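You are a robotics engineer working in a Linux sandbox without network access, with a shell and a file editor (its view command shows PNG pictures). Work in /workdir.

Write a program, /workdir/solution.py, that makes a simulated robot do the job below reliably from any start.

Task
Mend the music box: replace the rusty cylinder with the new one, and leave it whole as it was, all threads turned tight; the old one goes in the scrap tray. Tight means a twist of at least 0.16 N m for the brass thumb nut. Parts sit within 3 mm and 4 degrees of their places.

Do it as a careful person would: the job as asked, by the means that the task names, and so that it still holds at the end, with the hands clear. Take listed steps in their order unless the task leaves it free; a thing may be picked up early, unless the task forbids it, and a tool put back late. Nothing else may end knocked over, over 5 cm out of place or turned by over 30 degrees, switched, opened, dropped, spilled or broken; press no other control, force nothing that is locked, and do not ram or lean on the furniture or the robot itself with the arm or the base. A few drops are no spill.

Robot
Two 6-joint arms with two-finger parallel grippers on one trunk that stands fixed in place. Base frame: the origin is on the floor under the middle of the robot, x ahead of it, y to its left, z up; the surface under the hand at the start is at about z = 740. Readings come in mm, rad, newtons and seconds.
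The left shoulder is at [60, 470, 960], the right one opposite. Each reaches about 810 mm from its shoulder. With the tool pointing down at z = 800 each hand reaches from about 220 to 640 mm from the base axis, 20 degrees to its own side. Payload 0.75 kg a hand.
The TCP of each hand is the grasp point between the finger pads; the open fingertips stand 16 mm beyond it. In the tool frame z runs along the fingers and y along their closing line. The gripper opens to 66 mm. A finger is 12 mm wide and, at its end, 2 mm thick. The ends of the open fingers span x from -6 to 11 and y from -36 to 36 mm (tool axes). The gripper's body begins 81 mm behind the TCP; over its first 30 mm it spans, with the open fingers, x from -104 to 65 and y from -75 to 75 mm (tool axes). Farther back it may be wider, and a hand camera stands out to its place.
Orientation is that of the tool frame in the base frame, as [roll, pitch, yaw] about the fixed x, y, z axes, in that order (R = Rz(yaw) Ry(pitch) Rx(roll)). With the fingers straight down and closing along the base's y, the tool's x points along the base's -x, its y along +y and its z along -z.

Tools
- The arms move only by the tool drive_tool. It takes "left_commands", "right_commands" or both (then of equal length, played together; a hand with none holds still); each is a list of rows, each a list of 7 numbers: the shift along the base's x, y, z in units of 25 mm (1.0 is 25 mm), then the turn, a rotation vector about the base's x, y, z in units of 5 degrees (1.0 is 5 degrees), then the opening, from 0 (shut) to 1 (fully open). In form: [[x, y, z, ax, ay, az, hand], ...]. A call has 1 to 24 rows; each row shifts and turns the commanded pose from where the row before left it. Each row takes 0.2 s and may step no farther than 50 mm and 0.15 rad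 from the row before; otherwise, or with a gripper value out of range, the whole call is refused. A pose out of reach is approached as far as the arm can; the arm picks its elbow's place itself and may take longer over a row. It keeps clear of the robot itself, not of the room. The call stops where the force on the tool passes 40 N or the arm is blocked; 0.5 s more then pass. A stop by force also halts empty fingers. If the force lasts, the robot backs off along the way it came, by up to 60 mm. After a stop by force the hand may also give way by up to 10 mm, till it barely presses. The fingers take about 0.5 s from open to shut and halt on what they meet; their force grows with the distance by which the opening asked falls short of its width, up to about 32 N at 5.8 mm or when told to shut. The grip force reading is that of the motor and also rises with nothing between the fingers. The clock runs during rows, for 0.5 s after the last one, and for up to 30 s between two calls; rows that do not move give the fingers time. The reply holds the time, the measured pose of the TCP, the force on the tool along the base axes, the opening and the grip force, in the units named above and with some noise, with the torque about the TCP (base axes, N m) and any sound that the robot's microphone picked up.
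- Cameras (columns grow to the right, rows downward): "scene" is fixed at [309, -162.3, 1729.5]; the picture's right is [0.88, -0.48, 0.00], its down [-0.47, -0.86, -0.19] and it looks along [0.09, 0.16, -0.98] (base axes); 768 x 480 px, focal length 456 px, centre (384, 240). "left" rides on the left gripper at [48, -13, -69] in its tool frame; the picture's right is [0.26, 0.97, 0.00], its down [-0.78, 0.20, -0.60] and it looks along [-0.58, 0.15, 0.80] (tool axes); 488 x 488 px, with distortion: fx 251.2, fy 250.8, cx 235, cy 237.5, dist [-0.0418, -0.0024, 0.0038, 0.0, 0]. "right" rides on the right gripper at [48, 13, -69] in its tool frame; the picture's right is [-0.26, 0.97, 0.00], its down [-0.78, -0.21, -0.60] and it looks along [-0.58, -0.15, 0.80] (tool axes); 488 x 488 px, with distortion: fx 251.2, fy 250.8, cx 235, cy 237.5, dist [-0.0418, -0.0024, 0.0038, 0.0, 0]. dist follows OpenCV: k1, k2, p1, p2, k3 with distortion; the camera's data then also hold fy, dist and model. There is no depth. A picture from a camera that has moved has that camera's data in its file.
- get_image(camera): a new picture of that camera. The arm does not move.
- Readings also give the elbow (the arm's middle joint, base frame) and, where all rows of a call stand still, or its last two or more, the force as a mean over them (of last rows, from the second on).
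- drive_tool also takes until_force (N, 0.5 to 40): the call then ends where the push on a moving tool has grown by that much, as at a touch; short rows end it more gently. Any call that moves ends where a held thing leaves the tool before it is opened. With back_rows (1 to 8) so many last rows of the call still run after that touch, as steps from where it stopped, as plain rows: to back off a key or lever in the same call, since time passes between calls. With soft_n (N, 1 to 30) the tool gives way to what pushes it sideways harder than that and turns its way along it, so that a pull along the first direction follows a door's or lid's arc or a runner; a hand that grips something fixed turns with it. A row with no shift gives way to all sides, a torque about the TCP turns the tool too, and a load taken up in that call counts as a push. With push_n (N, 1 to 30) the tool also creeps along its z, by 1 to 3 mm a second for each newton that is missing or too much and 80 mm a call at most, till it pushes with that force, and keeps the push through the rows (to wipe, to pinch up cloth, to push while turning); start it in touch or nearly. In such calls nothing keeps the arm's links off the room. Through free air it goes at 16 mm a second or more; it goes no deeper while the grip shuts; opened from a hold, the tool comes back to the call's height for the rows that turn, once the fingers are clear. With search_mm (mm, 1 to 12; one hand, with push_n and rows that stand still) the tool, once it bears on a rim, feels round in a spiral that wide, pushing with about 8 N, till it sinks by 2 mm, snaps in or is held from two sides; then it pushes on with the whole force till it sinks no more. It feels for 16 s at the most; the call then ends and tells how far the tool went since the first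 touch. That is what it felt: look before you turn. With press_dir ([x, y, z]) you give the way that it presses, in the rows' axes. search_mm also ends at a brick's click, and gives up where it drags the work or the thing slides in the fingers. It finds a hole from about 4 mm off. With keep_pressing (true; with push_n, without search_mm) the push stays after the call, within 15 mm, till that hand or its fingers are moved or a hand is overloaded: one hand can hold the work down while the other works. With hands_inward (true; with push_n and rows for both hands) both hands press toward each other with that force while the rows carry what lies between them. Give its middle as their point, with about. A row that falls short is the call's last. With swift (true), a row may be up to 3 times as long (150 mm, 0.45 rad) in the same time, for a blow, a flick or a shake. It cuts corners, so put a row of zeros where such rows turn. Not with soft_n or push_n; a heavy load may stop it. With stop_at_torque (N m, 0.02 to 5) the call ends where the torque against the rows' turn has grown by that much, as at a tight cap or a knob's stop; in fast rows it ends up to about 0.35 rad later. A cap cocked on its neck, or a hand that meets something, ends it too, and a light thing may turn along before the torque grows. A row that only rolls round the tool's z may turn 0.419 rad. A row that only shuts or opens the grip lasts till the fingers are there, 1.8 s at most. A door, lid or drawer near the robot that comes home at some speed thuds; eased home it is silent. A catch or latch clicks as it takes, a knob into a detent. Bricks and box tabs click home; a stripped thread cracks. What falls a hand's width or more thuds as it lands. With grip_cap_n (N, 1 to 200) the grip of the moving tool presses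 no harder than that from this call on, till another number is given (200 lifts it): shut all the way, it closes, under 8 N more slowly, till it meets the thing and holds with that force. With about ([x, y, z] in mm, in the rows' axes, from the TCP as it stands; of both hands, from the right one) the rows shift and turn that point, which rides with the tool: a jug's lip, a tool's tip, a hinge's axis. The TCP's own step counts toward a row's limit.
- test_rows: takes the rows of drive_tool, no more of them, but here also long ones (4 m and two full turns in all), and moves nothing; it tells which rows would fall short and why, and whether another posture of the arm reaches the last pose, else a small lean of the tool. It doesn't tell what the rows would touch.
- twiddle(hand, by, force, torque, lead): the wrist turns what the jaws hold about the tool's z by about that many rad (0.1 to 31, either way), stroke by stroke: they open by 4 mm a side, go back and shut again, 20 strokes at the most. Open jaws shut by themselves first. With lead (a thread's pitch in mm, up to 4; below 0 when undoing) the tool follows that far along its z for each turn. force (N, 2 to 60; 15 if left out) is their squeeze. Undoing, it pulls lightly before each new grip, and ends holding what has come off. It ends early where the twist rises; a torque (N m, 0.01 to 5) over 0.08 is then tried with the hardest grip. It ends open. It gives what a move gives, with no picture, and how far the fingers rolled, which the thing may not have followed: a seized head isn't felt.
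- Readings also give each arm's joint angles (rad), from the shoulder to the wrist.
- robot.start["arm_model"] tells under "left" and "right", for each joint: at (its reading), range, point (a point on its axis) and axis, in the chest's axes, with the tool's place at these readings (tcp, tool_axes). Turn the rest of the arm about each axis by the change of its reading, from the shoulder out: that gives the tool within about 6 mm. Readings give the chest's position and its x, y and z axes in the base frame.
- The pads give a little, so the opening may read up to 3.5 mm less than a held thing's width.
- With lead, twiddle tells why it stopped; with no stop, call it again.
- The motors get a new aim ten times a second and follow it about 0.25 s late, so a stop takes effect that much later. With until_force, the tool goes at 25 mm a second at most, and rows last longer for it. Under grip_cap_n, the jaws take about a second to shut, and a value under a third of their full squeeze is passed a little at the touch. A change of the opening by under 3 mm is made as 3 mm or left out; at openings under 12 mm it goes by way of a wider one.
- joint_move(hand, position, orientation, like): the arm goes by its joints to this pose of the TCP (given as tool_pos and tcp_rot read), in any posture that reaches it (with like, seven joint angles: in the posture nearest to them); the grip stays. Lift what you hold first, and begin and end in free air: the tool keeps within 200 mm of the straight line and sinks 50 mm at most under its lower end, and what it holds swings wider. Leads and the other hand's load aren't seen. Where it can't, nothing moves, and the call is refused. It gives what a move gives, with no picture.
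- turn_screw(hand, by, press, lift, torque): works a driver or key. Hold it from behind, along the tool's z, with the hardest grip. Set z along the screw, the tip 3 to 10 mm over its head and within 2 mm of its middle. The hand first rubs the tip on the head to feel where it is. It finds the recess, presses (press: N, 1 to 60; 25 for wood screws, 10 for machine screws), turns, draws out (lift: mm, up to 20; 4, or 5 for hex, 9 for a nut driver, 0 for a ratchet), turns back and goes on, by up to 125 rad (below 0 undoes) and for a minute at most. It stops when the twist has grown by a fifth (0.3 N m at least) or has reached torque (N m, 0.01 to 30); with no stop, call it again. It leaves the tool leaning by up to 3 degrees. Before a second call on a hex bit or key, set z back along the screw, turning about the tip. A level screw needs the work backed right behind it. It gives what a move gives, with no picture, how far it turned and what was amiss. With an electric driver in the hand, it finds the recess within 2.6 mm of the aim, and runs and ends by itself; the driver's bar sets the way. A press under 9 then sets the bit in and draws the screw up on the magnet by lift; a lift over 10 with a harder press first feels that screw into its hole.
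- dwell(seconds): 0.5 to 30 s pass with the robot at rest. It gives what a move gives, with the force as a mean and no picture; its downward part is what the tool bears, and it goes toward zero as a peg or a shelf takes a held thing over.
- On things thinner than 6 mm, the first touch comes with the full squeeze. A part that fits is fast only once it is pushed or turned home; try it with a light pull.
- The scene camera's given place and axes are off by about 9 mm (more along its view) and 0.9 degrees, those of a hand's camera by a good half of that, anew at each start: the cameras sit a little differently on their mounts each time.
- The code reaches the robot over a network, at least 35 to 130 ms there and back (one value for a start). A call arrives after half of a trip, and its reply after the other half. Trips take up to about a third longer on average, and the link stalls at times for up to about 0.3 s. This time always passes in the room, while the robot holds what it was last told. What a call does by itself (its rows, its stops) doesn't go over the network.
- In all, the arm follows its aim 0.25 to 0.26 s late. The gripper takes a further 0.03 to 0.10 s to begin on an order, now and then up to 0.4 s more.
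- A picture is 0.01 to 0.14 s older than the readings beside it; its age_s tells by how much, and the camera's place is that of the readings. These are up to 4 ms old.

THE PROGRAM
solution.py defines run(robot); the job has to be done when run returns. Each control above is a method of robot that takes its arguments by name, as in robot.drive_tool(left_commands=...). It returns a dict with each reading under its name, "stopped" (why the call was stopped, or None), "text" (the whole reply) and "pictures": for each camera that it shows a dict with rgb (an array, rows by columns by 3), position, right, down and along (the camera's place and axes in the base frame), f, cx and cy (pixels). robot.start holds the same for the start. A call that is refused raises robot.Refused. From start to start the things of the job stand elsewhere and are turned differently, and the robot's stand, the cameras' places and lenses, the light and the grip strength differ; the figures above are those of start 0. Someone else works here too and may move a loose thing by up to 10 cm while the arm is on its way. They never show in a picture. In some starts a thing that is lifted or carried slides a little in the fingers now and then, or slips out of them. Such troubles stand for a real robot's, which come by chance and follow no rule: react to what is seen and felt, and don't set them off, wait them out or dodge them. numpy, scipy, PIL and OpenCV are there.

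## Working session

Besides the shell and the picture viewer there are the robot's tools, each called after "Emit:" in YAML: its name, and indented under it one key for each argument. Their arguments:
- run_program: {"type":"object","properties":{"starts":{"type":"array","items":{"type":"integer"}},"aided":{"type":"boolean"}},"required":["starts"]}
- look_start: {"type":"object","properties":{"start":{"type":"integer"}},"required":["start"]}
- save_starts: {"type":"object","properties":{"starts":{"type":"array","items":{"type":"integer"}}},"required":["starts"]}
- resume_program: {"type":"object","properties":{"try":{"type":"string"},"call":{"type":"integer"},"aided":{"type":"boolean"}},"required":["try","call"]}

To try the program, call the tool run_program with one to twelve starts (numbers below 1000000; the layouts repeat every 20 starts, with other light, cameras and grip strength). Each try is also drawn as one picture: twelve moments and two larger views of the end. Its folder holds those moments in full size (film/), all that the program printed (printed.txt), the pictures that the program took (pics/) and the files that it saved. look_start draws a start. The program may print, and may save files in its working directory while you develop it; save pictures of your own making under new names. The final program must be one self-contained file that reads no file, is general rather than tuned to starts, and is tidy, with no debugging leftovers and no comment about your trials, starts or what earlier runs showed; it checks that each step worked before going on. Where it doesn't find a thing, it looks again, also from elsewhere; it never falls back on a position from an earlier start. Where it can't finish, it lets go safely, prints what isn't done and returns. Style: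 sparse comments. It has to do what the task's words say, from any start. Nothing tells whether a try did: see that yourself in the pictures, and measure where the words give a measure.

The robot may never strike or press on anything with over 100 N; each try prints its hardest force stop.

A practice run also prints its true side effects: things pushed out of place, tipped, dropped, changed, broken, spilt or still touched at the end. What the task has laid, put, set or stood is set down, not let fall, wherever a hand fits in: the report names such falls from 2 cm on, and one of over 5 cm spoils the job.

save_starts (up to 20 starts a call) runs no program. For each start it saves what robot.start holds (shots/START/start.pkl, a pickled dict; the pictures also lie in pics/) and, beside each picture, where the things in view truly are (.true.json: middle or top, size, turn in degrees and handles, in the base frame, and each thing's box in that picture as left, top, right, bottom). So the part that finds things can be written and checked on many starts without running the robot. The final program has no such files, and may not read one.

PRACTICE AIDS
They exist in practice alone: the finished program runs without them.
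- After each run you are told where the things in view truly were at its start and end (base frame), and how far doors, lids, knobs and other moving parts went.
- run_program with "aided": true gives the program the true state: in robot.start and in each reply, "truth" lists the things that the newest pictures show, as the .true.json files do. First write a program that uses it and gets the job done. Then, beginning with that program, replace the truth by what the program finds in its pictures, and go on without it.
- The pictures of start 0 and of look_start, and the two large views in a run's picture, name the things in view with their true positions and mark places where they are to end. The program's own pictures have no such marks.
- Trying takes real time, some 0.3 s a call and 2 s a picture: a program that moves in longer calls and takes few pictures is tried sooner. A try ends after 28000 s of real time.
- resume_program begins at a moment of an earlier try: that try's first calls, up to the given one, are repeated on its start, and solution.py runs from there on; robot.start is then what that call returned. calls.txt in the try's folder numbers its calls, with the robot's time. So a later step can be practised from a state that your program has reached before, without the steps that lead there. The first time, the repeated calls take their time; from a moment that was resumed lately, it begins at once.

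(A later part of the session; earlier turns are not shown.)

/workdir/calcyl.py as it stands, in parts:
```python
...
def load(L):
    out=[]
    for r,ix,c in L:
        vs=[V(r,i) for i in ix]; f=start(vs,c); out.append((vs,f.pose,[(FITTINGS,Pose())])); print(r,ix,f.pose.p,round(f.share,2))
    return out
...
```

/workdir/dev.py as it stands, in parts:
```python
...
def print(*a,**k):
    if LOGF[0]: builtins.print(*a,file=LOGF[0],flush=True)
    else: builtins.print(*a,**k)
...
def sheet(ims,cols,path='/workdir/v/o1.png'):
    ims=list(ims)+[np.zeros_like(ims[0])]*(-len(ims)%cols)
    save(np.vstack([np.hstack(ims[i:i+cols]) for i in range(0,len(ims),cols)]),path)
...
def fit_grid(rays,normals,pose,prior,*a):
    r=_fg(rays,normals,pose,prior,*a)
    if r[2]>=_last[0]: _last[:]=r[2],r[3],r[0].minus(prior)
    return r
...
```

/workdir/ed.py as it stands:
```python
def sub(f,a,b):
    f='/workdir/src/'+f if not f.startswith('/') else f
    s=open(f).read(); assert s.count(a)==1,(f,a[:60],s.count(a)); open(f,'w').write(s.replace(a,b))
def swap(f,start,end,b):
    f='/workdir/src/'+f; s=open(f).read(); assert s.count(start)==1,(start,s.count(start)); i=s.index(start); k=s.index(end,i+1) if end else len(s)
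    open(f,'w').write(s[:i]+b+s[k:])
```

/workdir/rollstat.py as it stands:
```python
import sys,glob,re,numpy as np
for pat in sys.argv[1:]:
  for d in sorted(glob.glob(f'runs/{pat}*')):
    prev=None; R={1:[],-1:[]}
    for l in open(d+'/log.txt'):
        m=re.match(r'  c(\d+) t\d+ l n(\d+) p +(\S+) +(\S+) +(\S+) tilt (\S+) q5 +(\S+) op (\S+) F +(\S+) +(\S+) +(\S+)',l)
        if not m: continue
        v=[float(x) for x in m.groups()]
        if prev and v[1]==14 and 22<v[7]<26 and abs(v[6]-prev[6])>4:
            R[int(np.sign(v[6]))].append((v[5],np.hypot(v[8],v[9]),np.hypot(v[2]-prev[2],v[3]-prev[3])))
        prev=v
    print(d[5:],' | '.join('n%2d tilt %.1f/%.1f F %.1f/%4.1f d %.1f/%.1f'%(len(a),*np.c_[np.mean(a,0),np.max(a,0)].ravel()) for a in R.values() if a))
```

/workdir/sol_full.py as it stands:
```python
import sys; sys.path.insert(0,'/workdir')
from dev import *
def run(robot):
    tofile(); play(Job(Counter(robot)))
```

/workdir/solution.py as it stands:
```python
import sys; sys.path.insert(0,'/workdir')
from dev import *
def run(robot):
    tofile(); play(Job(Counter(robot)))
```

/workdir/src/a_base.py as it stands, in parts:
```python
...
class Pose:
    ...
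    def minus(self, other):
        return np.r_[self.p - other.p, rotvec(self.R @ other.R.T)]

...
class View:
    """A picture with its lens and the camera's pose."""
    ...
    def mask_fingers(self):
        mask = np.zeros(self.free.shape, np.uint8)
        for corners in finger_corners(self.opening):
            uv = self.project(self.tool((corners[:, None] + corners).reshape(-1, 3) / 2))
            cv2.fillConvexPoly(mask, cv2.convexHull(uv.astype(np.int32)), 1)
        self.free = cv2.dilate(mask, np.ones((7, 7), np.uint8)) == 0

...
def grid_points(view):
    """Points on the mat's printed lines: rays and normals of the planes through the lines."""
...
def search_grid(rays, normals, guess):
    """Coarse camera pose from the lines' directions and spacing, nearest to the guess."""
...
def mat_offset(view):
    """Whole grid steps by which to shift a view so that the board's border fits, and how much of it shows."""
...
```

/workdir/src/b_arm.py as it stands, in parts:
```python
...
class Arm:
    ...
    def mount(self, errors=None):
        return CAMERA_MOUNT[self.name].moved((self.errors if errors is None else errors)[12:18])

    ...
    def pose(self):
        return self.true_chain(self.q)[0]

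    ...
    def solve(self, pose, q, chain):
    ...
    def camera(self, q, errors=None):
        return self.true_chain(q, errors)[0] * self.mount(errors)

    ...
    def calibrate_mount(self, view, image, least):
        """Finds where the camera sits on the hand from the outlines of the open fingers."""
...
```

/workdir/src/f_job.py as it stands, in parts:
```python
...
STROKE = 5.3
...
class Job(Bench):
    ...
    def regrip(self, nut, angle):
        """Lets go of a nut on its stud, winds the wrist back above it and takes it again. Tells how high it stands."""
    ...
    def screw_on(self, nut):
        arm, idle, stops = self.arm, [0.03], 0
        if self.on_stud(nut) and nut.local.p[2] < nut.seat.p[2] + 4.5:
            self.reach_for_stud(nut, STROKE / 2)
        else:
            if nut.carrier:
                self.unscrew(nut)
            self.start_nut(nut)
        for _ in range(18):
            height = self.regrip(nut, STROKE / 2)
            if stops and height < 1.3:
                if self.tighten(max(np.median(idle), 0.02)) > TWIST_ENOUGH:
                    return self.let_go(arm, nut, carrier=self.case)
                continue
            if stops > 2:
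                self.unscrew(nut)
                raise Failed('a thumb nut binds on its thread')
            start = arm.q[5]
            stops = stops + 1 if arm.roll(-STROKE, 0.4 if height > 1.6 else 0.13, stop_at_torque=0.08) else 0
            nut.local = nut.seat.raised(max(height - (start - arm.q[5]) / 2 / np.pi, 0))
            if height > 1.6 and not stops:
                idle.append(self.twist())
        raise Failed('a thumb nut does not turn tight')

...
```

```bash
cd /workdir; python3 - <<'E'
from ed import *
sub('f_job.py',"""            height = self.regrip(nut, STROKE / 2)
            if stops and height < 1.3:
""","""            height = self.regrip(nut, STROKE / 2)
            low = height < 2.1
            if stops and low:
""")
sub('f_job.py',"0.4 if height > 1.6 else 0.13","0.13 if low else 0.4")
sub('f_job.py',"if height > 1.6 and not stops:","if not (low or stops):")
E
cp sol_full.py solution.py
```

```text
(no output)
```

Emit:
run_program:
  starts: [420,421,422,423,424,425,426,427,428,429,430,431]
  aided: true

```text
start 420: the program ran to its end; ended at 1354 s after 1033 calls; force stops 0; side effects: none; picture: runs/056_start420/film.png
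truly, at the start (base frame, mm): walnut music box case middle [416.0, 78.0, 788.0], turned -99.0 degrees; new cylinder middle [311.0, -214.0, 767.0], turned -90.0 degrees; steel bridge middle [429.0, 86.0, 830.0], turned -99.0 degrees; glazed cover middle [417.0, 88.0, 832.0], turned -99.0 degrees; brass thumb nut middle [443.0, 167.0, 836.0], turned -99.0 degrees; brass thumb nut middle [416.0, 5.0, 836.0], turned -99.0 degrees; rusty cylinder middle [429.0, 86.0, 815.0], turned -99.0 degrees; scrap tray top [476.0, -235.0, 750.0], turned -90.0 degrees; blue craft board middle [389.0, 26.0, 755.0], turned -90.0 degrees; scrap tray middle [476.0, -235.0, 759.0], turned -90.0 degrees; music box leaflet middle [746.0, 138.0, 873.0], turned -74.0 degrees
truly, at the end (base frame, mm): walnut music box case middle [413.0, 76.0, 788.0], turned -107.0 degrees; new cylinder middle [427.0, 82.0, 815.0], turned -107.0 degrees; steel bridge middle [428.0, 81.0, 830.0], turned -107.0 degrees; glazed cover middle [417.0, 87.0, 832.0], turned -107.0 degrees; brass thumb nut middle [452.0, 161.0, 836.0], turned -102.0 degrees; brass thumb nut middle [404.0, 4.0, 836.0], turned -55.0 degrees; rusty cylinder middle [496.0, -235.0, 765.0], turned -92.0 degrees; scrap tray top [477.0, -236.0, 750.0], turned -90.0 degrees; scrap tray middle [477.0, -236.0, 759.0], turned -90.0 degrees; blue craft board middle [390.0, 25.0, 755.0], turned -90.0 degrees; keepsake box middle [595.0, -550.0, 764.0], turned -90.0 degrees
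done 1033 1354.2 cpu 57 MB 187

start 421: the program ran to its end; ended at 1267 s after 1005 calls; force stops 0; side effects: none; picture: runs/056_start421/film.png
truly, at the start (base frame, mm): walnut music box case middle [409.0, 54.0, 788.0], turned -76.0 degrees; new cylinder middle [342.0, -181.0, 760.0], turned 147.0 degrees; steel bridge middle [418.0, 67.0, 830.0], turned -76.0 degrees; glazed cover middle [407.0, 65.0, 832.0], turned -76.0 degrees; brass thumb nut middle [399.0, 147.0, 836.0], turned -76.0 degrees; brass thumb nut middle [438.0, -12.0, 836.0], turned -76.0 degrees; rusty cylinder middle [418.0, 67.0, 815.0], turned -76.0 degrees; scrap tray top [483.0, -210.0, 750.0], turned -92.0 degrees; blue craft board middle [407.0, 55.0, 755.0], turned -92.0 degrees; scrap tray middle [483.0, -210.0, 759.0], turned -92.0 degrees; music box leaflet middle [725.0, 38.0, 873.0], turned -87.0 degrees
truly, at the end (base frame, mm): walnut music box case middle [411.0, 61.0, 788.0], turned -76.0 degrees; new cylinder middle [420.0, 75.0, 815.0], turned -76.0 degrees; steel bridge middle [419.0, 75.0, 830.0], turned -76.0 degrees; glazed cover middle [409.0, 71.0, 832.0], turned -76.0 degrees; brass thumb nut middle [400.0, 154.0, 836.0], turned -12.0 degrees; brass thumb nut middle [440.0, -5.0, 836.0], turned -12.0 degrees; rusty cylinder middle [481.0, -208.0, 765.0], turned -92.0 degrees; scrap tray top [480.0, -207.0, 750.0], turned -92.0 degrees; scrap tray middle [480.0, -207.0, 759.0], turned -92.0 degrees; blue craft board middle [404.0, 58.0, 755.0], turned -92.0 degrees
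done 1005 1267.2 cpu 51 MB 187

start 422: the program ran to its end; ended at 1341 s after 1076 calls; force stops 0; side effects: none; picture: runs/056_start422/film.png
truly, at the start (base frame, mm): walnut music box case middle [450.0, 34.0, 788.0], turned -86.0 degrees; new cylinder middle [313.0, -199.0, 760.0], turned 167.0 degrees; steel bridge middle [462.0, 46.0, 830.0], turned -86.0 degrees; glazed cover middle [450.0, 45.0, 832.0], turned -86.0 degrees; brass thumb nut middle [456.0, 127.0, 836.0], turned -86.0 degrees; brass thumb nut middle [467.0, -36.0, 836.0], turned -86.0 degrees; rusty cylinder middle [462.0, 46.0, 815.0], turned -86.0 degrees; scrap tray top [444.0, -223.0, 750.0], turned -90.0 degrees; blue craft board middle [362.0, 39.0, 755.0], turned -90.0 degrees; scrap tray middle [444.0, -223.0, 759.0], turned -90.0 degrees; music box leaflet middle [667.0, -32.0, 873.0], turned -89.0 degrees
truly, at the end (base frame, mm): walnut music box case middle [453.0, 35.0, 788.0], turned -86.0 degrees; new cylinder middle [463.0, 46.0, 815.0], turned -86.0 degrees; steel bridge middle [465.0, 46.0, 830.0], turned -86.0 degrees; glazed cover middle [453.0, 45.0, 832.0], turned -86.0 degrees; brass thumb nut middle [458.0, 128.0, 836.0], turned -20.0 degrees; brass thumb nut middle [470.0, -35.0, 836.0], turned 82.0 degrees; rusty cylinder middle [437.0, -222.0, 765.0], turned 89.0 degrees; scrap tray top [445.0, -223.0, 750.0], turned -90.0 degrees; scrap tray middle [445.0, -223.0, 759.0], turned -90.0 degrees; blue craft board middle [362.0, 39.0, 755.0], turned -90.0 degrees; keepsake box middle [545.0, -550.0, 764.0], turned -90.0 degrees
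done 1076 1340.5 cpu 53 MB 187

start 423: the program ran to its end; ended at 1185 s after 987 calls; force stops 0; side effects: none; picture: runs/056_start423/film.png
truly, at the start (base frame, mm): walnut music box case middle [434.0, 101.0, 788.0], turned -52.0 degrees; new cylinder middle [332.0, -156.0, 767.0], turned -89.0 degrees; steel bridge middle [437.0, 117.0, 830.0], turned -52.0 degrees; glazed cover middle [428.0, 109.0, 832.0], turned -52.0 degrees; brass thumb nut middle [386.0, 181.0, 836.0], turned -52.0 degrees; brass thumb nut middle [488.0, 52.0, 836.0], turned -52.0 degrees; rusty cylinder middle [437.0, 117.0, 815.0], turned -52.0 degrees; scrap tray top [498.0, -174.0, 750.0], turned -89.0 degrees; scrap tray middle [498.0, -174.0, 759.0], turned -89.0 degrees; blue craft board middle [407.0, 85.0, 755.0], turned -89.0 degrees; music box leaflet middle [734.0, 65.0, 873.0], turned -87.0 degrees
truly, at the end (base frame, mm): walnut music box case middle [435.0, 102.0, 788.0], turned -52.0 degrees; new cylinder middle [438.0, 117.0, 815.0], turned -52.0 degrees; steel bridge middle [438.0, 117.0, 830.0], turned -51.0 degrees; glazed cover middle [429.0, 110.0, 832.0], turned -52.0 degrees; brass thumb nut middle [387.0, 182.0, 836.0], turned -17.0 degrees; brass thumb nut middle [489.0, 53.0, 836.0], turned -25.0 degrees; rusty cylinder middle [500.0, -172.0, 765.0], turned -88.0 degrees; scrap tray top [498.0, -174.0, 750.0], turned -89.0 degrees; scrap tray middle [498.0, -174.0, 759.0], turned -89.0 degrees; blue craft board middle [407.0, 86.0, 755.0], turned -89.0 degrees; keepsake box middle [595.0, -500.0, 764.0], turned -90.0 degrees
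done 987 1185.0 cpu 47 MB 181

start 424: the program ran to its end; ended at 1169 s after 911 calls; force stops 0; side effects: none; picture: runs/056_start424/film.png
truly, at the start (base frame, mm): walnut music box case middle [446.0, 239.0, 788.0], turned -47.0 degrees; new cylinder middle [345.0, -46.0, 760.0], turned 13.0 degrees; steel bridge middle [447.0, 255.0, 830.0], turned -47.0 degrees; glazed cover middle [438.0, 246.0, 832.0], turned -47.0 degrees; brass thumb nut middle [392.0, 315.0, 836.0], turned -47.0 degrees; brass thumb nut middle [503.0, 194.0, 836.0], turned -47.0 degrees; rusty cylinder middle [447.0, 255.0, 815.0], turned -47.0 degrees; scrap tray top [480.0, -95.0, 750.0], turned -91.0 degrees; scrap tray middle [480.0, -95.0, 759.0], turned -91.0 degrees; blue craft board middle [401.0, 169.0, 755.0], turned -91.0 degrees
truly, at the end (base frame, mm): walnut music box case middle [445.0, 238.0, 788.0], turned -50.0 degrees; new cylinder middle [448.0, 253.0, 815.0], turned -50.0 degrees; steel bridge middle [448.0, 254.0, 830.0], turned -50.0 degrees; glazed cover middle [439.0, 246.0, 832.0], turned -49.0 degrees; brass thumb nut middle [394.0, 316.0, 836.0], turned 5.0 degrees; brass thumb nut middle [501.0, 191.0, 836.0], turned -10.0 degrees; rusty cylinder middle [480.0, -93.0, 765.0], turned -91.0 degrees; scrap tray top [480.0, -95.0, 750.0], turned -91.0 degrees; blue craft board middle [402.0, 169.0, 755.0], turned -91.0 degrees; scrap tray middle [480.0, -95.0, 759.0], turned -91.0 degrees; keepsake box middle [595.0, -450.0, 764.0], turned -90.0 degrees
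done 911 1168.9 cpu 45 MB 181

start 425: the program ran to its end; ended at 1222 s after 902 calls; force stops 0; side effects: none; picture: runs/056_start425/film.png
truly, at the start (base frame, mm): walnut music box case middle [395.0, 128.0, 788.0], turned -85.0 degrees; new cylinder middle [319.0, -145.0, 760.0], turned 133.0 degrees; steel bridge middle [406.0, 139.0, 830.0], turned -85.0 degrees; glazed cover middle [394.0, 138.0, 832.0], turned -85.0 degrees; brass thumb nut middle [400.0, 221.0, 836.0], turned -85.0 degrees; brass thumb nut middle [413.0, 58.0, 836.0], turned -85.0 degrees; rusty cylinder middle [406.0, 139.0, 815.0], turned -85.0 degrees; scrap tray top [449.0, -162.0, 750.0], turned -88.0 degrees; blue craft board middle [353.0, 96.0, 755.0], turned -88.0 degrees; scrap tray middle [449.0, -162.0, 759.0], turned -88.0 degrees; music box leaflet middle [692.0, 96.0, 873.0], turned -86.0 degrees
truly, at the end (base frame, mm): walnut music box case middle [393.0, 127.0, 788.0], turned -87.0 degrees; new cylinder middle [404.0, 139.0, 815.0], turned -87.0 degrees; steel bridge middle [404.0, 139.0, 830.0], turned -87.0 degrees; glazed cover middle [392.0, 137.0, 832.0], turned -88.0 degrees; brass thumb nut middle [401.0, 220.0, 836.0], turned -7.0 degrees; brass thumb nut middle [408.0, 56.0, 836.0], turned 172.0 degrees; rusty cylinder middle [456.0, -162.0, 765.0], turned 93.0 degrees; scrap tray top [450.0, -162.0, 750.0], turned -88.0 degrees; scrap tray middle [450.0, -162.0, 759.0], turned -88.0 degrees; blue craft board middle [354.0, 96.0, 755.0], turned -88.0 degrees; keepsake box middle [545.0, -500.0, 764.0], turned -90.0 degrees
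done 902 1222.4 cpu 51 MB 187

start 426: the program ran to its end; ended at 1235 s after 1001 calls; force stops 0; side effects: none; picture: runs/056_start426/film.png
truly, at the start (base frame, mm): walnut music box case middle [452.0, 112.0, 788.0], turned -45.0 degrees; new cylinder middle [348.0, -296.0, 760.0], turned -22.0 degrees; steel bridge middle [453.0, 128.0, 830.0], turned -45.0 degrees; glazed cover middle [444.0, 120.0, 832.0], turned -45.0 degrees; brass thumb nut middle [395.0, 186.0, 836.0], turned -45.0 degrees; brass thumb nut middle [510.0, 70.0, 836.0], turned -45.0 degrees; rusty cylinder middle [453.0, 128.0, 815.0], turned -45.0 degrees; scrap tray top [488.0, -310.0, 750.0], turned -91.0 degrees; blue craft board middle [410.0, -46.0, 755.0], turned -91.0 degrees; scrap tray middle [488.0, -310.0, 759.0], turned -91.0 degrees
truly, at the end (base frame, mm): walnut music box case middle [453.0, 114.0, 788.0], turned -46.0 degrees; new cylinder middle [454.0, 129.0, 815.0], turned -46.0 degrees; steel bridge middle [455.0, 129.0, 830.0], turned -46.0 degrees; glazed cover middle [446.0, 121.0, 832.0], turned -46.0 degrees; brass thumb nut middle [397.0, 188.0, 836.0], turned -92.0 degrees; brass thumb nut middle [512.0, 71.0, 836.0], turned -6.0 degrees; rusty cylinder middle [487.0, -309.0, 765.0], turned -91.0 degrees; scrap tray top [488.0, -310.0, 750.0], turned -91.0 degrees; scrap tray middle [488.0, -310.0, 759.0], turned -91.0 degrees; blue craft board middle [409.0, -46.0, 755.0], turned -91.0 degrees
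! mishap in open Failed('the cover has slipped from the fingers') call 55
! mishap in new Failed('the new cylinder has slipped from the fingers') call 505
done 1001 1234.6 cpu 65 MB 186

start 427: the program ran to its end; ended at 104 s after 90 calls; force stops 0; side effects: none; picture: runs/056_start427/film.png
truly, at the start (base frame, mm): walnut music box case middle [425.0, 127.0, 788.0], turned -119.0 degrees; new cylinder middle [349.0, -260.0, 760.0], turned 134.0 degrees; steel bridge middle [440.0, 130.0, 830.0], turned -119.0 degrees; glazed cover middle [430.0, 136.0, 832.0], turned -119.0 degrees; brass thumb nut middle [480.0, 202.0, 836.0], turned -119.0 degrees; brass thumb nut middle [401.0, 58.0, 836.0], turned -119.0 degrees; rusty cylinder middle [440.0, 130.0, 815.0], turned -119.0 degrees; scrap tray top [491.0, -281.0, 750.0], turned -91.0 degrees; blue craft board middle [411.0, -17.0, 755.0], turned -91.0 degrees; scrap tray middle [491.0, -281.0, 759.0], turned -91.0 degrees; music box leaflet middle [740.0, 18.0, 873.0], turned -91.0 degrees
truly, at the end (base frame, mm): walnut music box case middle [425.0, 127.0, 788.0], turned -119.0 degrees; new cylinder middle [349.0, -260.0, 760.0], turned 134.0 degrees; steel bridge middle [440.0, 130.0, 830.0], turned -119.0 degrees; glazed cover middle [430.0, 136.0, 832.0], turned -119.0 degrees; brass thumb nut middle [480.0, 202.0, 836.0], turned -119.0 degrees; brass thumb nut middle [401.0, 58.0, 836.0], turned -119.0 degrees; rusty cylinder middle [440.0, 130.0, 815.0], turned -119.0 degrees; scrap tray top [491.0, -281.0, 750.0], turned -91.0 degrees; blue craft board middle [411.0, -17.0, 755.0], turned -91.0 degrees; scrap tray middle [491.0, -281.0, 759.0], turned -91.0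 degrees; music box leaflet middle [740.0, 18.0, 873.0], turned -91.0 degrees
! mishap in survey Failed('the left hand does not find the craft board') call 15
! mishap in survey Failed('the left hand does not find the craft board') call 30
! mishap in survey Failed('the left hand does not find the craft board') call 45
! mishap in survey Failed('the left hand does not find the craft board') call 60
! mishap in survey Failed('the left hand does not find the craft board') call 75
! mishap in survey Failed('the left hand does not find the craft board') call 90
FAILED in survey Failed('the left hand does not find the craft board') call 90

start 428: the program ran to its end; ended at 1185 s after 959 calls; force stops 0; side effects: none; picture: runs/056_start428/film.png
truly, at the start (base frame, mm): walnut music box case middle [445.0, 50.0, 788.0], turned -50.0 degrees; new cylinder middle [350.0, -207.0, 760.0], turned 157.0 degrees; steel bridge middle [447.0, 66.0, 830.0], turned -50.0 degrees; glazed cover middle [438.0, 58.0, 832.0], turned -50.0 degrees; brass thumb nut middle [394.0, 128.0, 836.0], turned -50.0 degrees; brass thumb nut middle [500.0, 3.0, 836.0], turned -50.0 degrees; rusty cylinder middle [447.0, 66.0, 815.0], turned -50.0 degrees; scrap tray top [499.0, -247.0, 750.0], turned -90.0 degrees; blue craft board middle [415.0, 15.0, 755.0], turned -90.0 degrees; scrap tray middle [499.0, -247.0, 759.0], turned -90.0 degrees
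truly, at the end (base frame, mm): walnut music box case middle [446.0, 51.0, 788.0], turned -50.0 degrees; new cylinder middle [448.0, 66.0, 815.0], turned -50.0 degrees; steel bridge middle [448.0, 67.0, 830.0], turned -50.0 degrees; glazed cover middle [439.0, 58.0, 832.0], turned -50.0 degrees; brass thumb nut middle [395.0, 129.0, 836.0], turned -9.0 degrees; brass thumb nut middle [501.0, 4.0, 836.0], turned -14.0 degrees; rusty cylinder middle [497.0, -248.0, 765.0], turned -91.0 degrees; scrap tray top [499.0, -247.0, 750.0], turned -90.0 degrees; scrap tray middle [499.0, -247.0, 759.0], turned -90.0 degrees; blue craft board middle [415.0, 15.0, 755.0], turned -90.0 degrees
done 959 1184.6 cpu 48 MB 187

start 429: the program ran to its end; ended at 1302 s after 1013 calls; force stops 0; side effects: none; picture: runs/056_start429/film.png
truly, at the start (base frame, mm): walnut music box case middle [452.0, 23.0, 788.0], turned -106.0 degrees; new cylinder middle [339.0, -237.0, 760.0], turned 46.0 degrees; steel bridge middle [467.0, 30.0, 830.0], turned -106.0 degrees; glazed cover middle [455.0, 33.0, 832.0], turned -106.0 degrees; brass thumb nut middle [490.0, 108.0, 836.0], turned -106.0 degrees; brass thumb nut middle [444.0, -49.0, 836.0], turned -106.0 degrees; rusty cylinder middle [467.0, 30.0, 815.0], turned -106.0 degrees; scrap tray top [478.0, -259.0, 750.0], turned -90.0 degrees; scrap tray middle [478.0, -259.0, 759.0], turned -90.0 degrees; blue craft board middle [392.0, 3.0, 755.0], turned -90.0 degrees; music box leaflet middle [712.0, -5.0, 873.0], turned -86.0 degrees
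truly, at the end (base frame, mm): walnut music box case middle [451.0, 19.0, 788.0], turned -106.0 degrees; new cylinder middle [465.0, 26.0, 815.0], turned -106.0 degrees; steel bridge middle [465.0, 25.0, 830.0], turned -106.0 degrees; glazed cover middle [455.0, 29.0, 832.0], turned -106.0 degrees; brass thumb nut middle [488.0, 104.0, 836.0], turned 4.0 degrees; brass thumb nut middle [442.0, -53.0, 836.0], turned -43.0 degrees; rusty cylinder middle [478.0, -258.0, 765.0], turned 90.0 degrees; scrap tray top [479.0, -259.0, 750.0], turned -90.0 degrees; scrap tray middle [479.0, -259.0, 759.0], turned -90.0 degrees; blue craft board middle [393.0, 3.0, 755.0], turned -90.0 degrees
done 1013 1302.4 cpu 53 MB 187

start 430: the program ran to its end; ended at 1130 s after 907 calls; force stops 0; side effects: none; picture: runs/056_start430/film.png
truly, at the start (base frame, mm): walnut music box case middle [398.0, 159.0, 788.0], turned -90.0 degrees; new cylinder middle [356.0, -232.0, 760.0], turned -18.0 degrees; steel bridge middle [410.0, 170.0, 830.0], turned -90.0 degrees; glazed cover middle [398.0, 170.0, 832.0], turned -90.0 degrees; brass thumb nut middle [410.0, 252.0, 836.0], turned -90.0 degrees; brass thumb nut middle [410.0, 88.0, 836.0], turned -90.0 degrees; rusty cylinder middle [410.0, 170.0, 815.0], turned -90.0 degrees; scrap tray top [492.0, -240.0, 750.0], turned -91.0 degrees; blue craft board middle [411.0, 23.0, 755.0], turned -91.0 degrees; scrap tray middle [492.0, -240.0, 759.0], turned -91.0 degrees
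truly, at the end (base frame, mm): walnut music box case middle [389.0, 164.0, 788.0], turned -89.0 degrees; new cylinder middle [401.0, 175.0, 815.0], turned -89.0 degrees; steel bridge middle [401.0, 174.0, 830.0], turned -89.0 degrees; glazed cover middle [389.0, 174.0, 832.0], turned -89.0 degrees; brass thumb nut middle [399.0, 256.0, 836.0], turned 3.0 degrees; brass thumb nut middle [402.0, 92.0, 836.0], turned -23.0 degrees; rusty cylinder middle [492.0, -239.0, 764.0], turned -91.0 degrees; scrap tray top [492.0, -241.0, 750.0], turned -91.0 degrees; scrap tray middle [492.0, -241.0, 759.0], turned -91.0 degrees; blue craft board middle [412.0, 23.0, 755.0], turned -91.0 degrees
done 907 1130.4 cpu 49 MB 187

start 431: the program ran to its end; ended at 1410 s after 1088 calls; force stops 0; side effects: none; picture: runs/056_start431/film.png
truly, at the start (base frame, mm): walnut music box case middle [422.0, 77.0, 788.0], turned -106.0 degrees; new cylinder middle [341.0, -237.0, 760.0], turned -83.0 degrees; steel bridge middle [436.0, 84.0, 830.0], turned -106.0 degrees; glazed cover middle [425.0, 87.0, 832.0], turned -106.0 degrees; brass thumb nut middle [458.0, 163.0, 836.0], turned -106.0 degrees; brass thumb nut middle [414.0, 5.0, 836.0], turned -106.0 degrees; rusty cylinder middle [436.0, 84.0, 815.0], turned -106.0 degrees; scrap tray top [472.0, -264.0, 750.0], turned -90.0 degrees; blue craft board middle [385.0, -3.0, 755.0], turned -90.0 degrees; scrap tray middle [472.0, -264.0, 759.0], turned -90.0 degrees; music box leaflet middle [741.0, -46.0, 873.0], turned -99.0 degrees
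truly, at the end (base frame, mm): walnut music box case middle [425.0, 78.0, 788.0], turned -106.0 degrees; new cylinder middle [439.0, 85.0, 815.0], turned -106.0 degrees; steel bridge middle [440.0, 84.0, 830.0], turned 74.0 degrees; glazed cover middle [428.0, 88.0, 832.0], turned -106.0 degrees; brass thumb nut middle [461.0, 164.0, 836.0], turned -14.0 degrees; brass thumb nut middle [417.0, 6.0, 836.0], turned -51.0 degrees; rusty cylinder middle [471.0, -262.0, 765.0], turned -89.0 degrees; scrap tray top [472.0, -264.0, 750.0], turned -90.0 degrees; scrap tray middle [472.0, -264.0, 759.0], turned -90.0 degrees; blue craft board middle [385.0, -3.0, 755.0], turned -90.0 degrees
! mishap in bridge Failed('the bridge has slipped from the fingers') call 369
done 1088 1409.5 cpu 99 MB 193
```

```bash
cd /workdir; ls runs/056_start427 runs/056_start427/pics | head -50; head -30 runs/056_start427/log.txt; python3 rollstat.py 056
```

```text
runs/056_start427:
calls.txt
ck_fail.pkl
ck_mishap1.pkl
ck_mishap2.pkl
ck_mishap3.pkl
ck_mishap4.pkl
ck_mishap5.pkl
ck_mishap6.pkl
film
film.png
log.txt
pics
printed.txt
solution.py

runs/056_start427/pics:
000_left.json
000_left.png
000_right.json
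000_right.png
000_scene.json
000_scene.png
003_left.json
003_left.png
007_left.json
007_left.png
010_left.json
010_left.png
014_left.json
014_left.png
017_left.json
017_left.png
021_left.json
021_left.png
024_left.json
024_left.png
028_left.json
028_left.png
032_left.json
032_left.png
035_left.json
035_left.png
039_left.json
039_left.png
042_left.json
042_left.png
046_left.json
046_left.png
050_left.json
  c1 t3 l n11 p -120.9  339.4 1030.3 tilt 11.1 q5  0.33 op 65.9 F   1.8  -1.0   2.3 Tz -0.01 
  c2 t4 l n2 p -121.0  339.5 1030.2 tilt 11.1 q5  0.33 op 65.9 F   3.2  -0.6   0.7 Tz  0.02 
  c4 t6 l n7 p  -98.1  230.0 1037.1 tilt 11.9 q5  0.61 op 65.9 F  -2.7   1.2  -1.6 Tz  0.00 
  c5 t7 l n2 p  -98.0  229.7 1037.2 tilt 11.9 q5  0.62 op 65.9 F  -2.3   1.6  -1.3 Tz  0.01 
  c7 t10 l n10 p -143.0  401.4 1063.3 tilt 10.9 q5  0.12 op 65.9 F   2.8  -0.8   1.1 Tz  0.03 
  c8 t11 l n2 p -143.0  401.9 1063.3 tilt 10.9 q5  0.11 op 65.9 F   1.5  -0.3  -0.3 Tz  0.03 
  c10 t14 l n13 p  -65.7  169.2  998.0 tilt 11.8 q5  0.68 op 65.9 F  -2.0   2.9  -1.6 Tz  0.01 
  c11 t15 l n2 p  -65.5  168.8  998.3 tilt 11.8 q5  0.68 op 65.9 F  -2.9   2.0  -1.2 Tz  0.01 
  c13 t17 l n8 p  -73.0  300.0  979.2 tilt 11.5 q5  0.39 op 65.9 F   3.0  -2.0   0.7 Tz  0.02 
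  c14 t18 l n2 p  -73.1  300.1  979.1 tilt 11.5 q5  0.39 op 65.9 F   3.6  -2.2  -0.1 Tz -0.02 
Traceback (most recent call last):
  File "/workdir/dev.py", line 119, in g
    try: return step()
                ~~~~^^
  File "/workdir/src/f_job.py", line 104, in survey
    self.overviews = self.overviews or self.cell.locate()
                                       ~~~~~~~~~~~~~~~~^^
  File "/workdir/src/b_arm.py", line 355, in locate
    raise Failed(f'the {arm.name} hand does not find the craft board')
dev.Failed: the left hand does not find the craft board

! mishap in survey Failed('the left hand does not find the craft board') call 15
== checkpoint mishap1 call 15 t 18.2
Starting the step over: the left hand does not find the craft board
  c16 t20 l n6 p -120.3  340.3 1030.1 tilt 11.5 q5  0.33 op 65.9 F   2.5  -1.2   0.4 Tz -0.01 
  c17 t21 l n2 p -120.8  340.5 1030.5 tilt 11.5 q5  0.33 op 65.9 F   2.1  -1.1  -0.1 Tz  0.03 
  c19 t23 l n7 p  -98.2  230.1 1039.5 tilt 11.4 q5  0.62 op 65.9 F  -2.4   2.0  -1.0 Tz  0.03 
  c20 t24 l n2 p  -97.7  229.8 1039.8 tilt 11.4 q5  0.62 op 65.9 F  -2.7   1.5  -1.4 Tz  0.02 
  c22 t27 l n10 p -142.0  401.6 1060.8 tilt 11.1 q5  0.12 op 65.9 F   3.5  -0.5   0.0 Tz  0.00 
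  c23 t28 l n2 p -142.3  401.7 1060.8 tilt 11.1 q5  0.12 op 65.9 F   2.4  -0.4   0.7 Tz  0.00 
056_start420 n16 tilt 0.8/1.9 F 4.9/10.1 d 1.8/3.2 | n14 tilt 1.0/2.0 F 4.3/10.7 d 3.0/8.9
056_start421 n16 tilt 1.0/2.3 F 4.5/ 8.6 d 1.9/3.6 | n13 tilt 1.0/3.0 F 4.8/13.5 d 1.9/6.1
056_start422 n16 tilt 0.7/1.6 F 3.7/ 8.9 d 1.6/3.2 | n13 tilt 0.7/1.7 F 3.4/10.5 d 2.1/7.3
056_start423 n16 tilt 0.8/1.4 F 3.7/ 6.8 d 1.9/4.7 | n14 tilt 0.8/1.7 F 3.5/ 7.8 d 2.3/4.9
056_start424 n16 tilt 0.8/2.8 F 4.3/12.8 d 1.9/6.9 | n12 tilt 0.8/1.4 F 3.2/ 5.6 d 2.3/5.2
056_start425 n16 tilt 0.8/1.7 F 3.9/ 7.4 d 1.7/3.6 | n12 tilt 1.0/2.0 F 3.6/10.6 d 2.6/8.3
056_start426 n16 tilt 0.7/1.8 F 3.9/10.0 d 1.7/5.8 | n12 tilt 0.6/1.1 F 2.0/ 7.5 d 1.5/3.5
056_start427 
056_start428 n16 tilt 0.9/1.9 F 3.4/ 8.5 d 2.1/4.6 | n12 tilt 0.8/1.5 F 2.7/ 6.0 d 1.5/2.6
056_start429 n16 tilt 0.8/1.8 F 4.1/ 9.4 d 1.7/3.5 | n12 tilt 0.8/1.9 F 4.2/10.6 d 1.9/6.9
056_start430 n16 tilt 1.0/2.1 F 4.6/10.9 d 2.0/4.7 | n14 tilt 0.8/1.4 F 3.1/ 6.0 d 1.7/3.5
056_start431 n16 tilt 1.2/2.6 F 6.1/14.6 d 2.5/5.9 | n13 tilt 1.1/1.8 F 4.9/ 9.6 d 2.5/7.1
```

View /workdir/runs/056_start427/film.png

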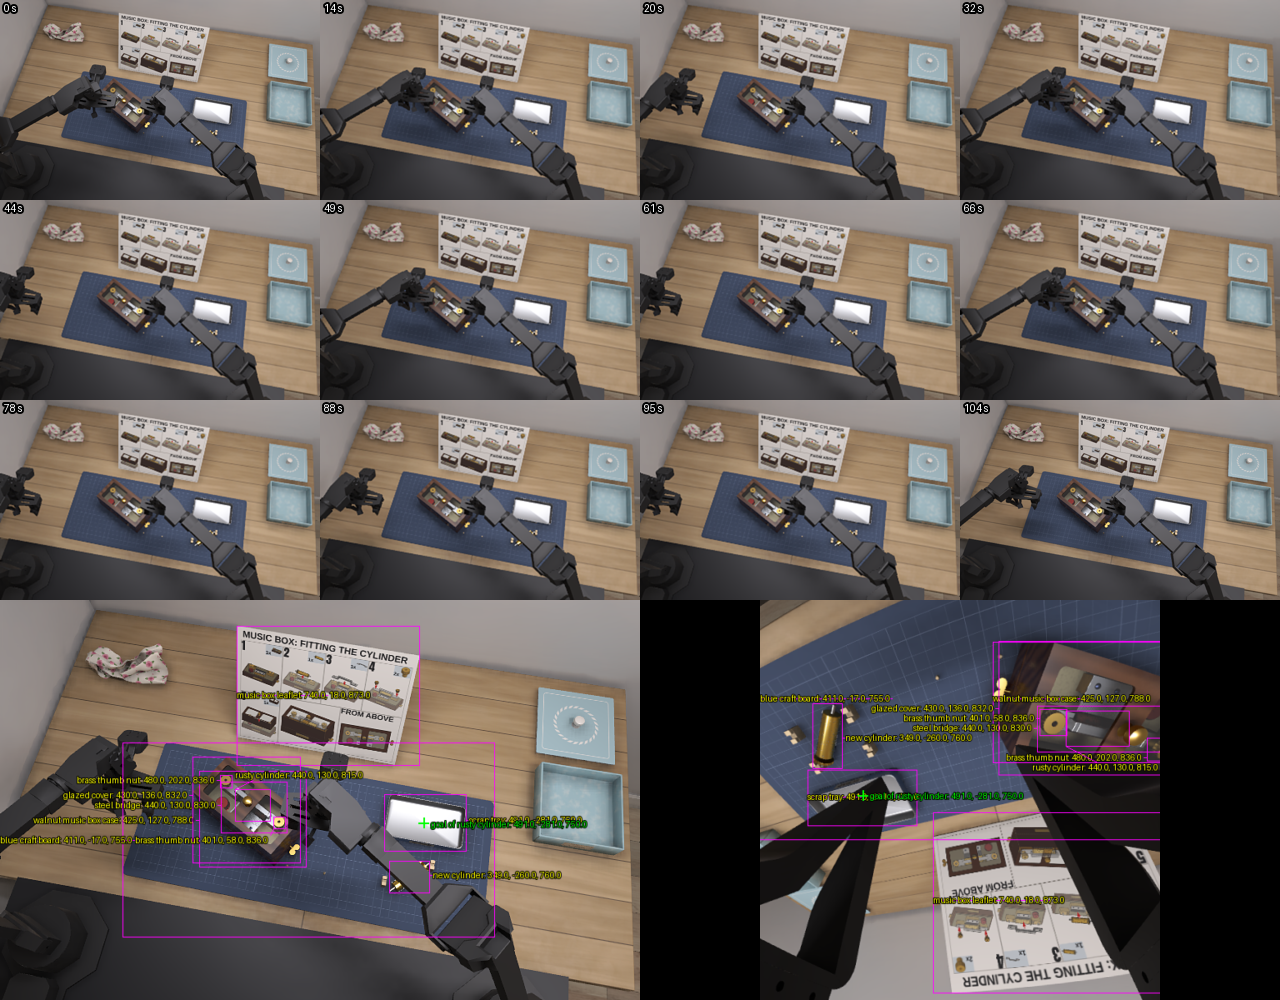

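```bash
cd /workdir; cat > t42.py <<'E'
import sys; from dev import *
import json
from PIL import Image
def loadpic(f):
    d=json.load(open(f[:-4]+'.json')); d['rgb']=np.array(Image.open(f).convert('RGB')); return d
n,nv,job=pickle.load(open('runs/056_start427/ck_mishap1.pkl','rb')); cell=job.cell; arm=cell.left
ims=[]; br=View(loadpic('runs/056_start427/pics/000_left.png')).smooth
for k in (3,7,10,14,17):
    p=loadpic('runs/056_start427/pics/%03d_left.png'%k); view=View(p)
    tool = view.given * CAMERA_MOUNT['left'].inv()
    view.q = arm.solve(tool, arm.q, arm.chain)
    view.tool, view.opening = tool * CAMERA_MOUNT['left'] * arm.mount().inv(), arm.opening
    view.mask_fingers()
    rays,normals=grid_points(view); guess=arm.camera(view.q)
    view.pose, view.info, cnt, share = fit_grid(rays, normals, search_grid(rays, normals, guess), guess, np.eye(6) * 1e-3, view.f[0])
    shift,border=mat_offset(view)
    br=np.maximum(br,view.smooth)
    print(k,len(rays),cnt,share,shift,border,deg(view.pose.minus(guess)),[copy for copy in [arm.calibrate_mount(view,br,0.5)]],arm.errors[12:18])
    ims.append(view.rgb)
ims.append(br.astype(np.uint8))
sheet(ims,3)
E
python3 t42.py
```

```text
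3 0 0 0.0 [-200. -360.    0.] 0.0 [ -5.8  -6.6 -35.    0.    0.    0. ] [True] [-6.46  0.81  2.33  0.   -0.   -0.01]
7 0 0 0.0 [-200. -360.    0.] 0.0 [  4.06   2.28 -35.     0.     0.     0.  ] [True] [-6.45  0.73  2.39  0.   -0.   -0.01]
10 0 0 0.0 [-200. -360.    0.] 0.0 [ -9.49   9.81 -35.     0.     0.     0.  ] [True] [-6.43  0.66  2.43  0.   -0.   -0.01]
14 0 0 0.0 [-200. -360.    0.] 0.0 [ -8.3    3.82 -35.     0.     0.     0.  ] [True] [-6.42  0.63  2.47  0.   -0.   -0.01]
17 0 0 0.0 [-200. -360.    0.] 0.0 [ -0.    -7.52 -35.     0.     0.     0.  ] [True] [-6.4   0.61  2.51  0.   -0.   -0.01]
```

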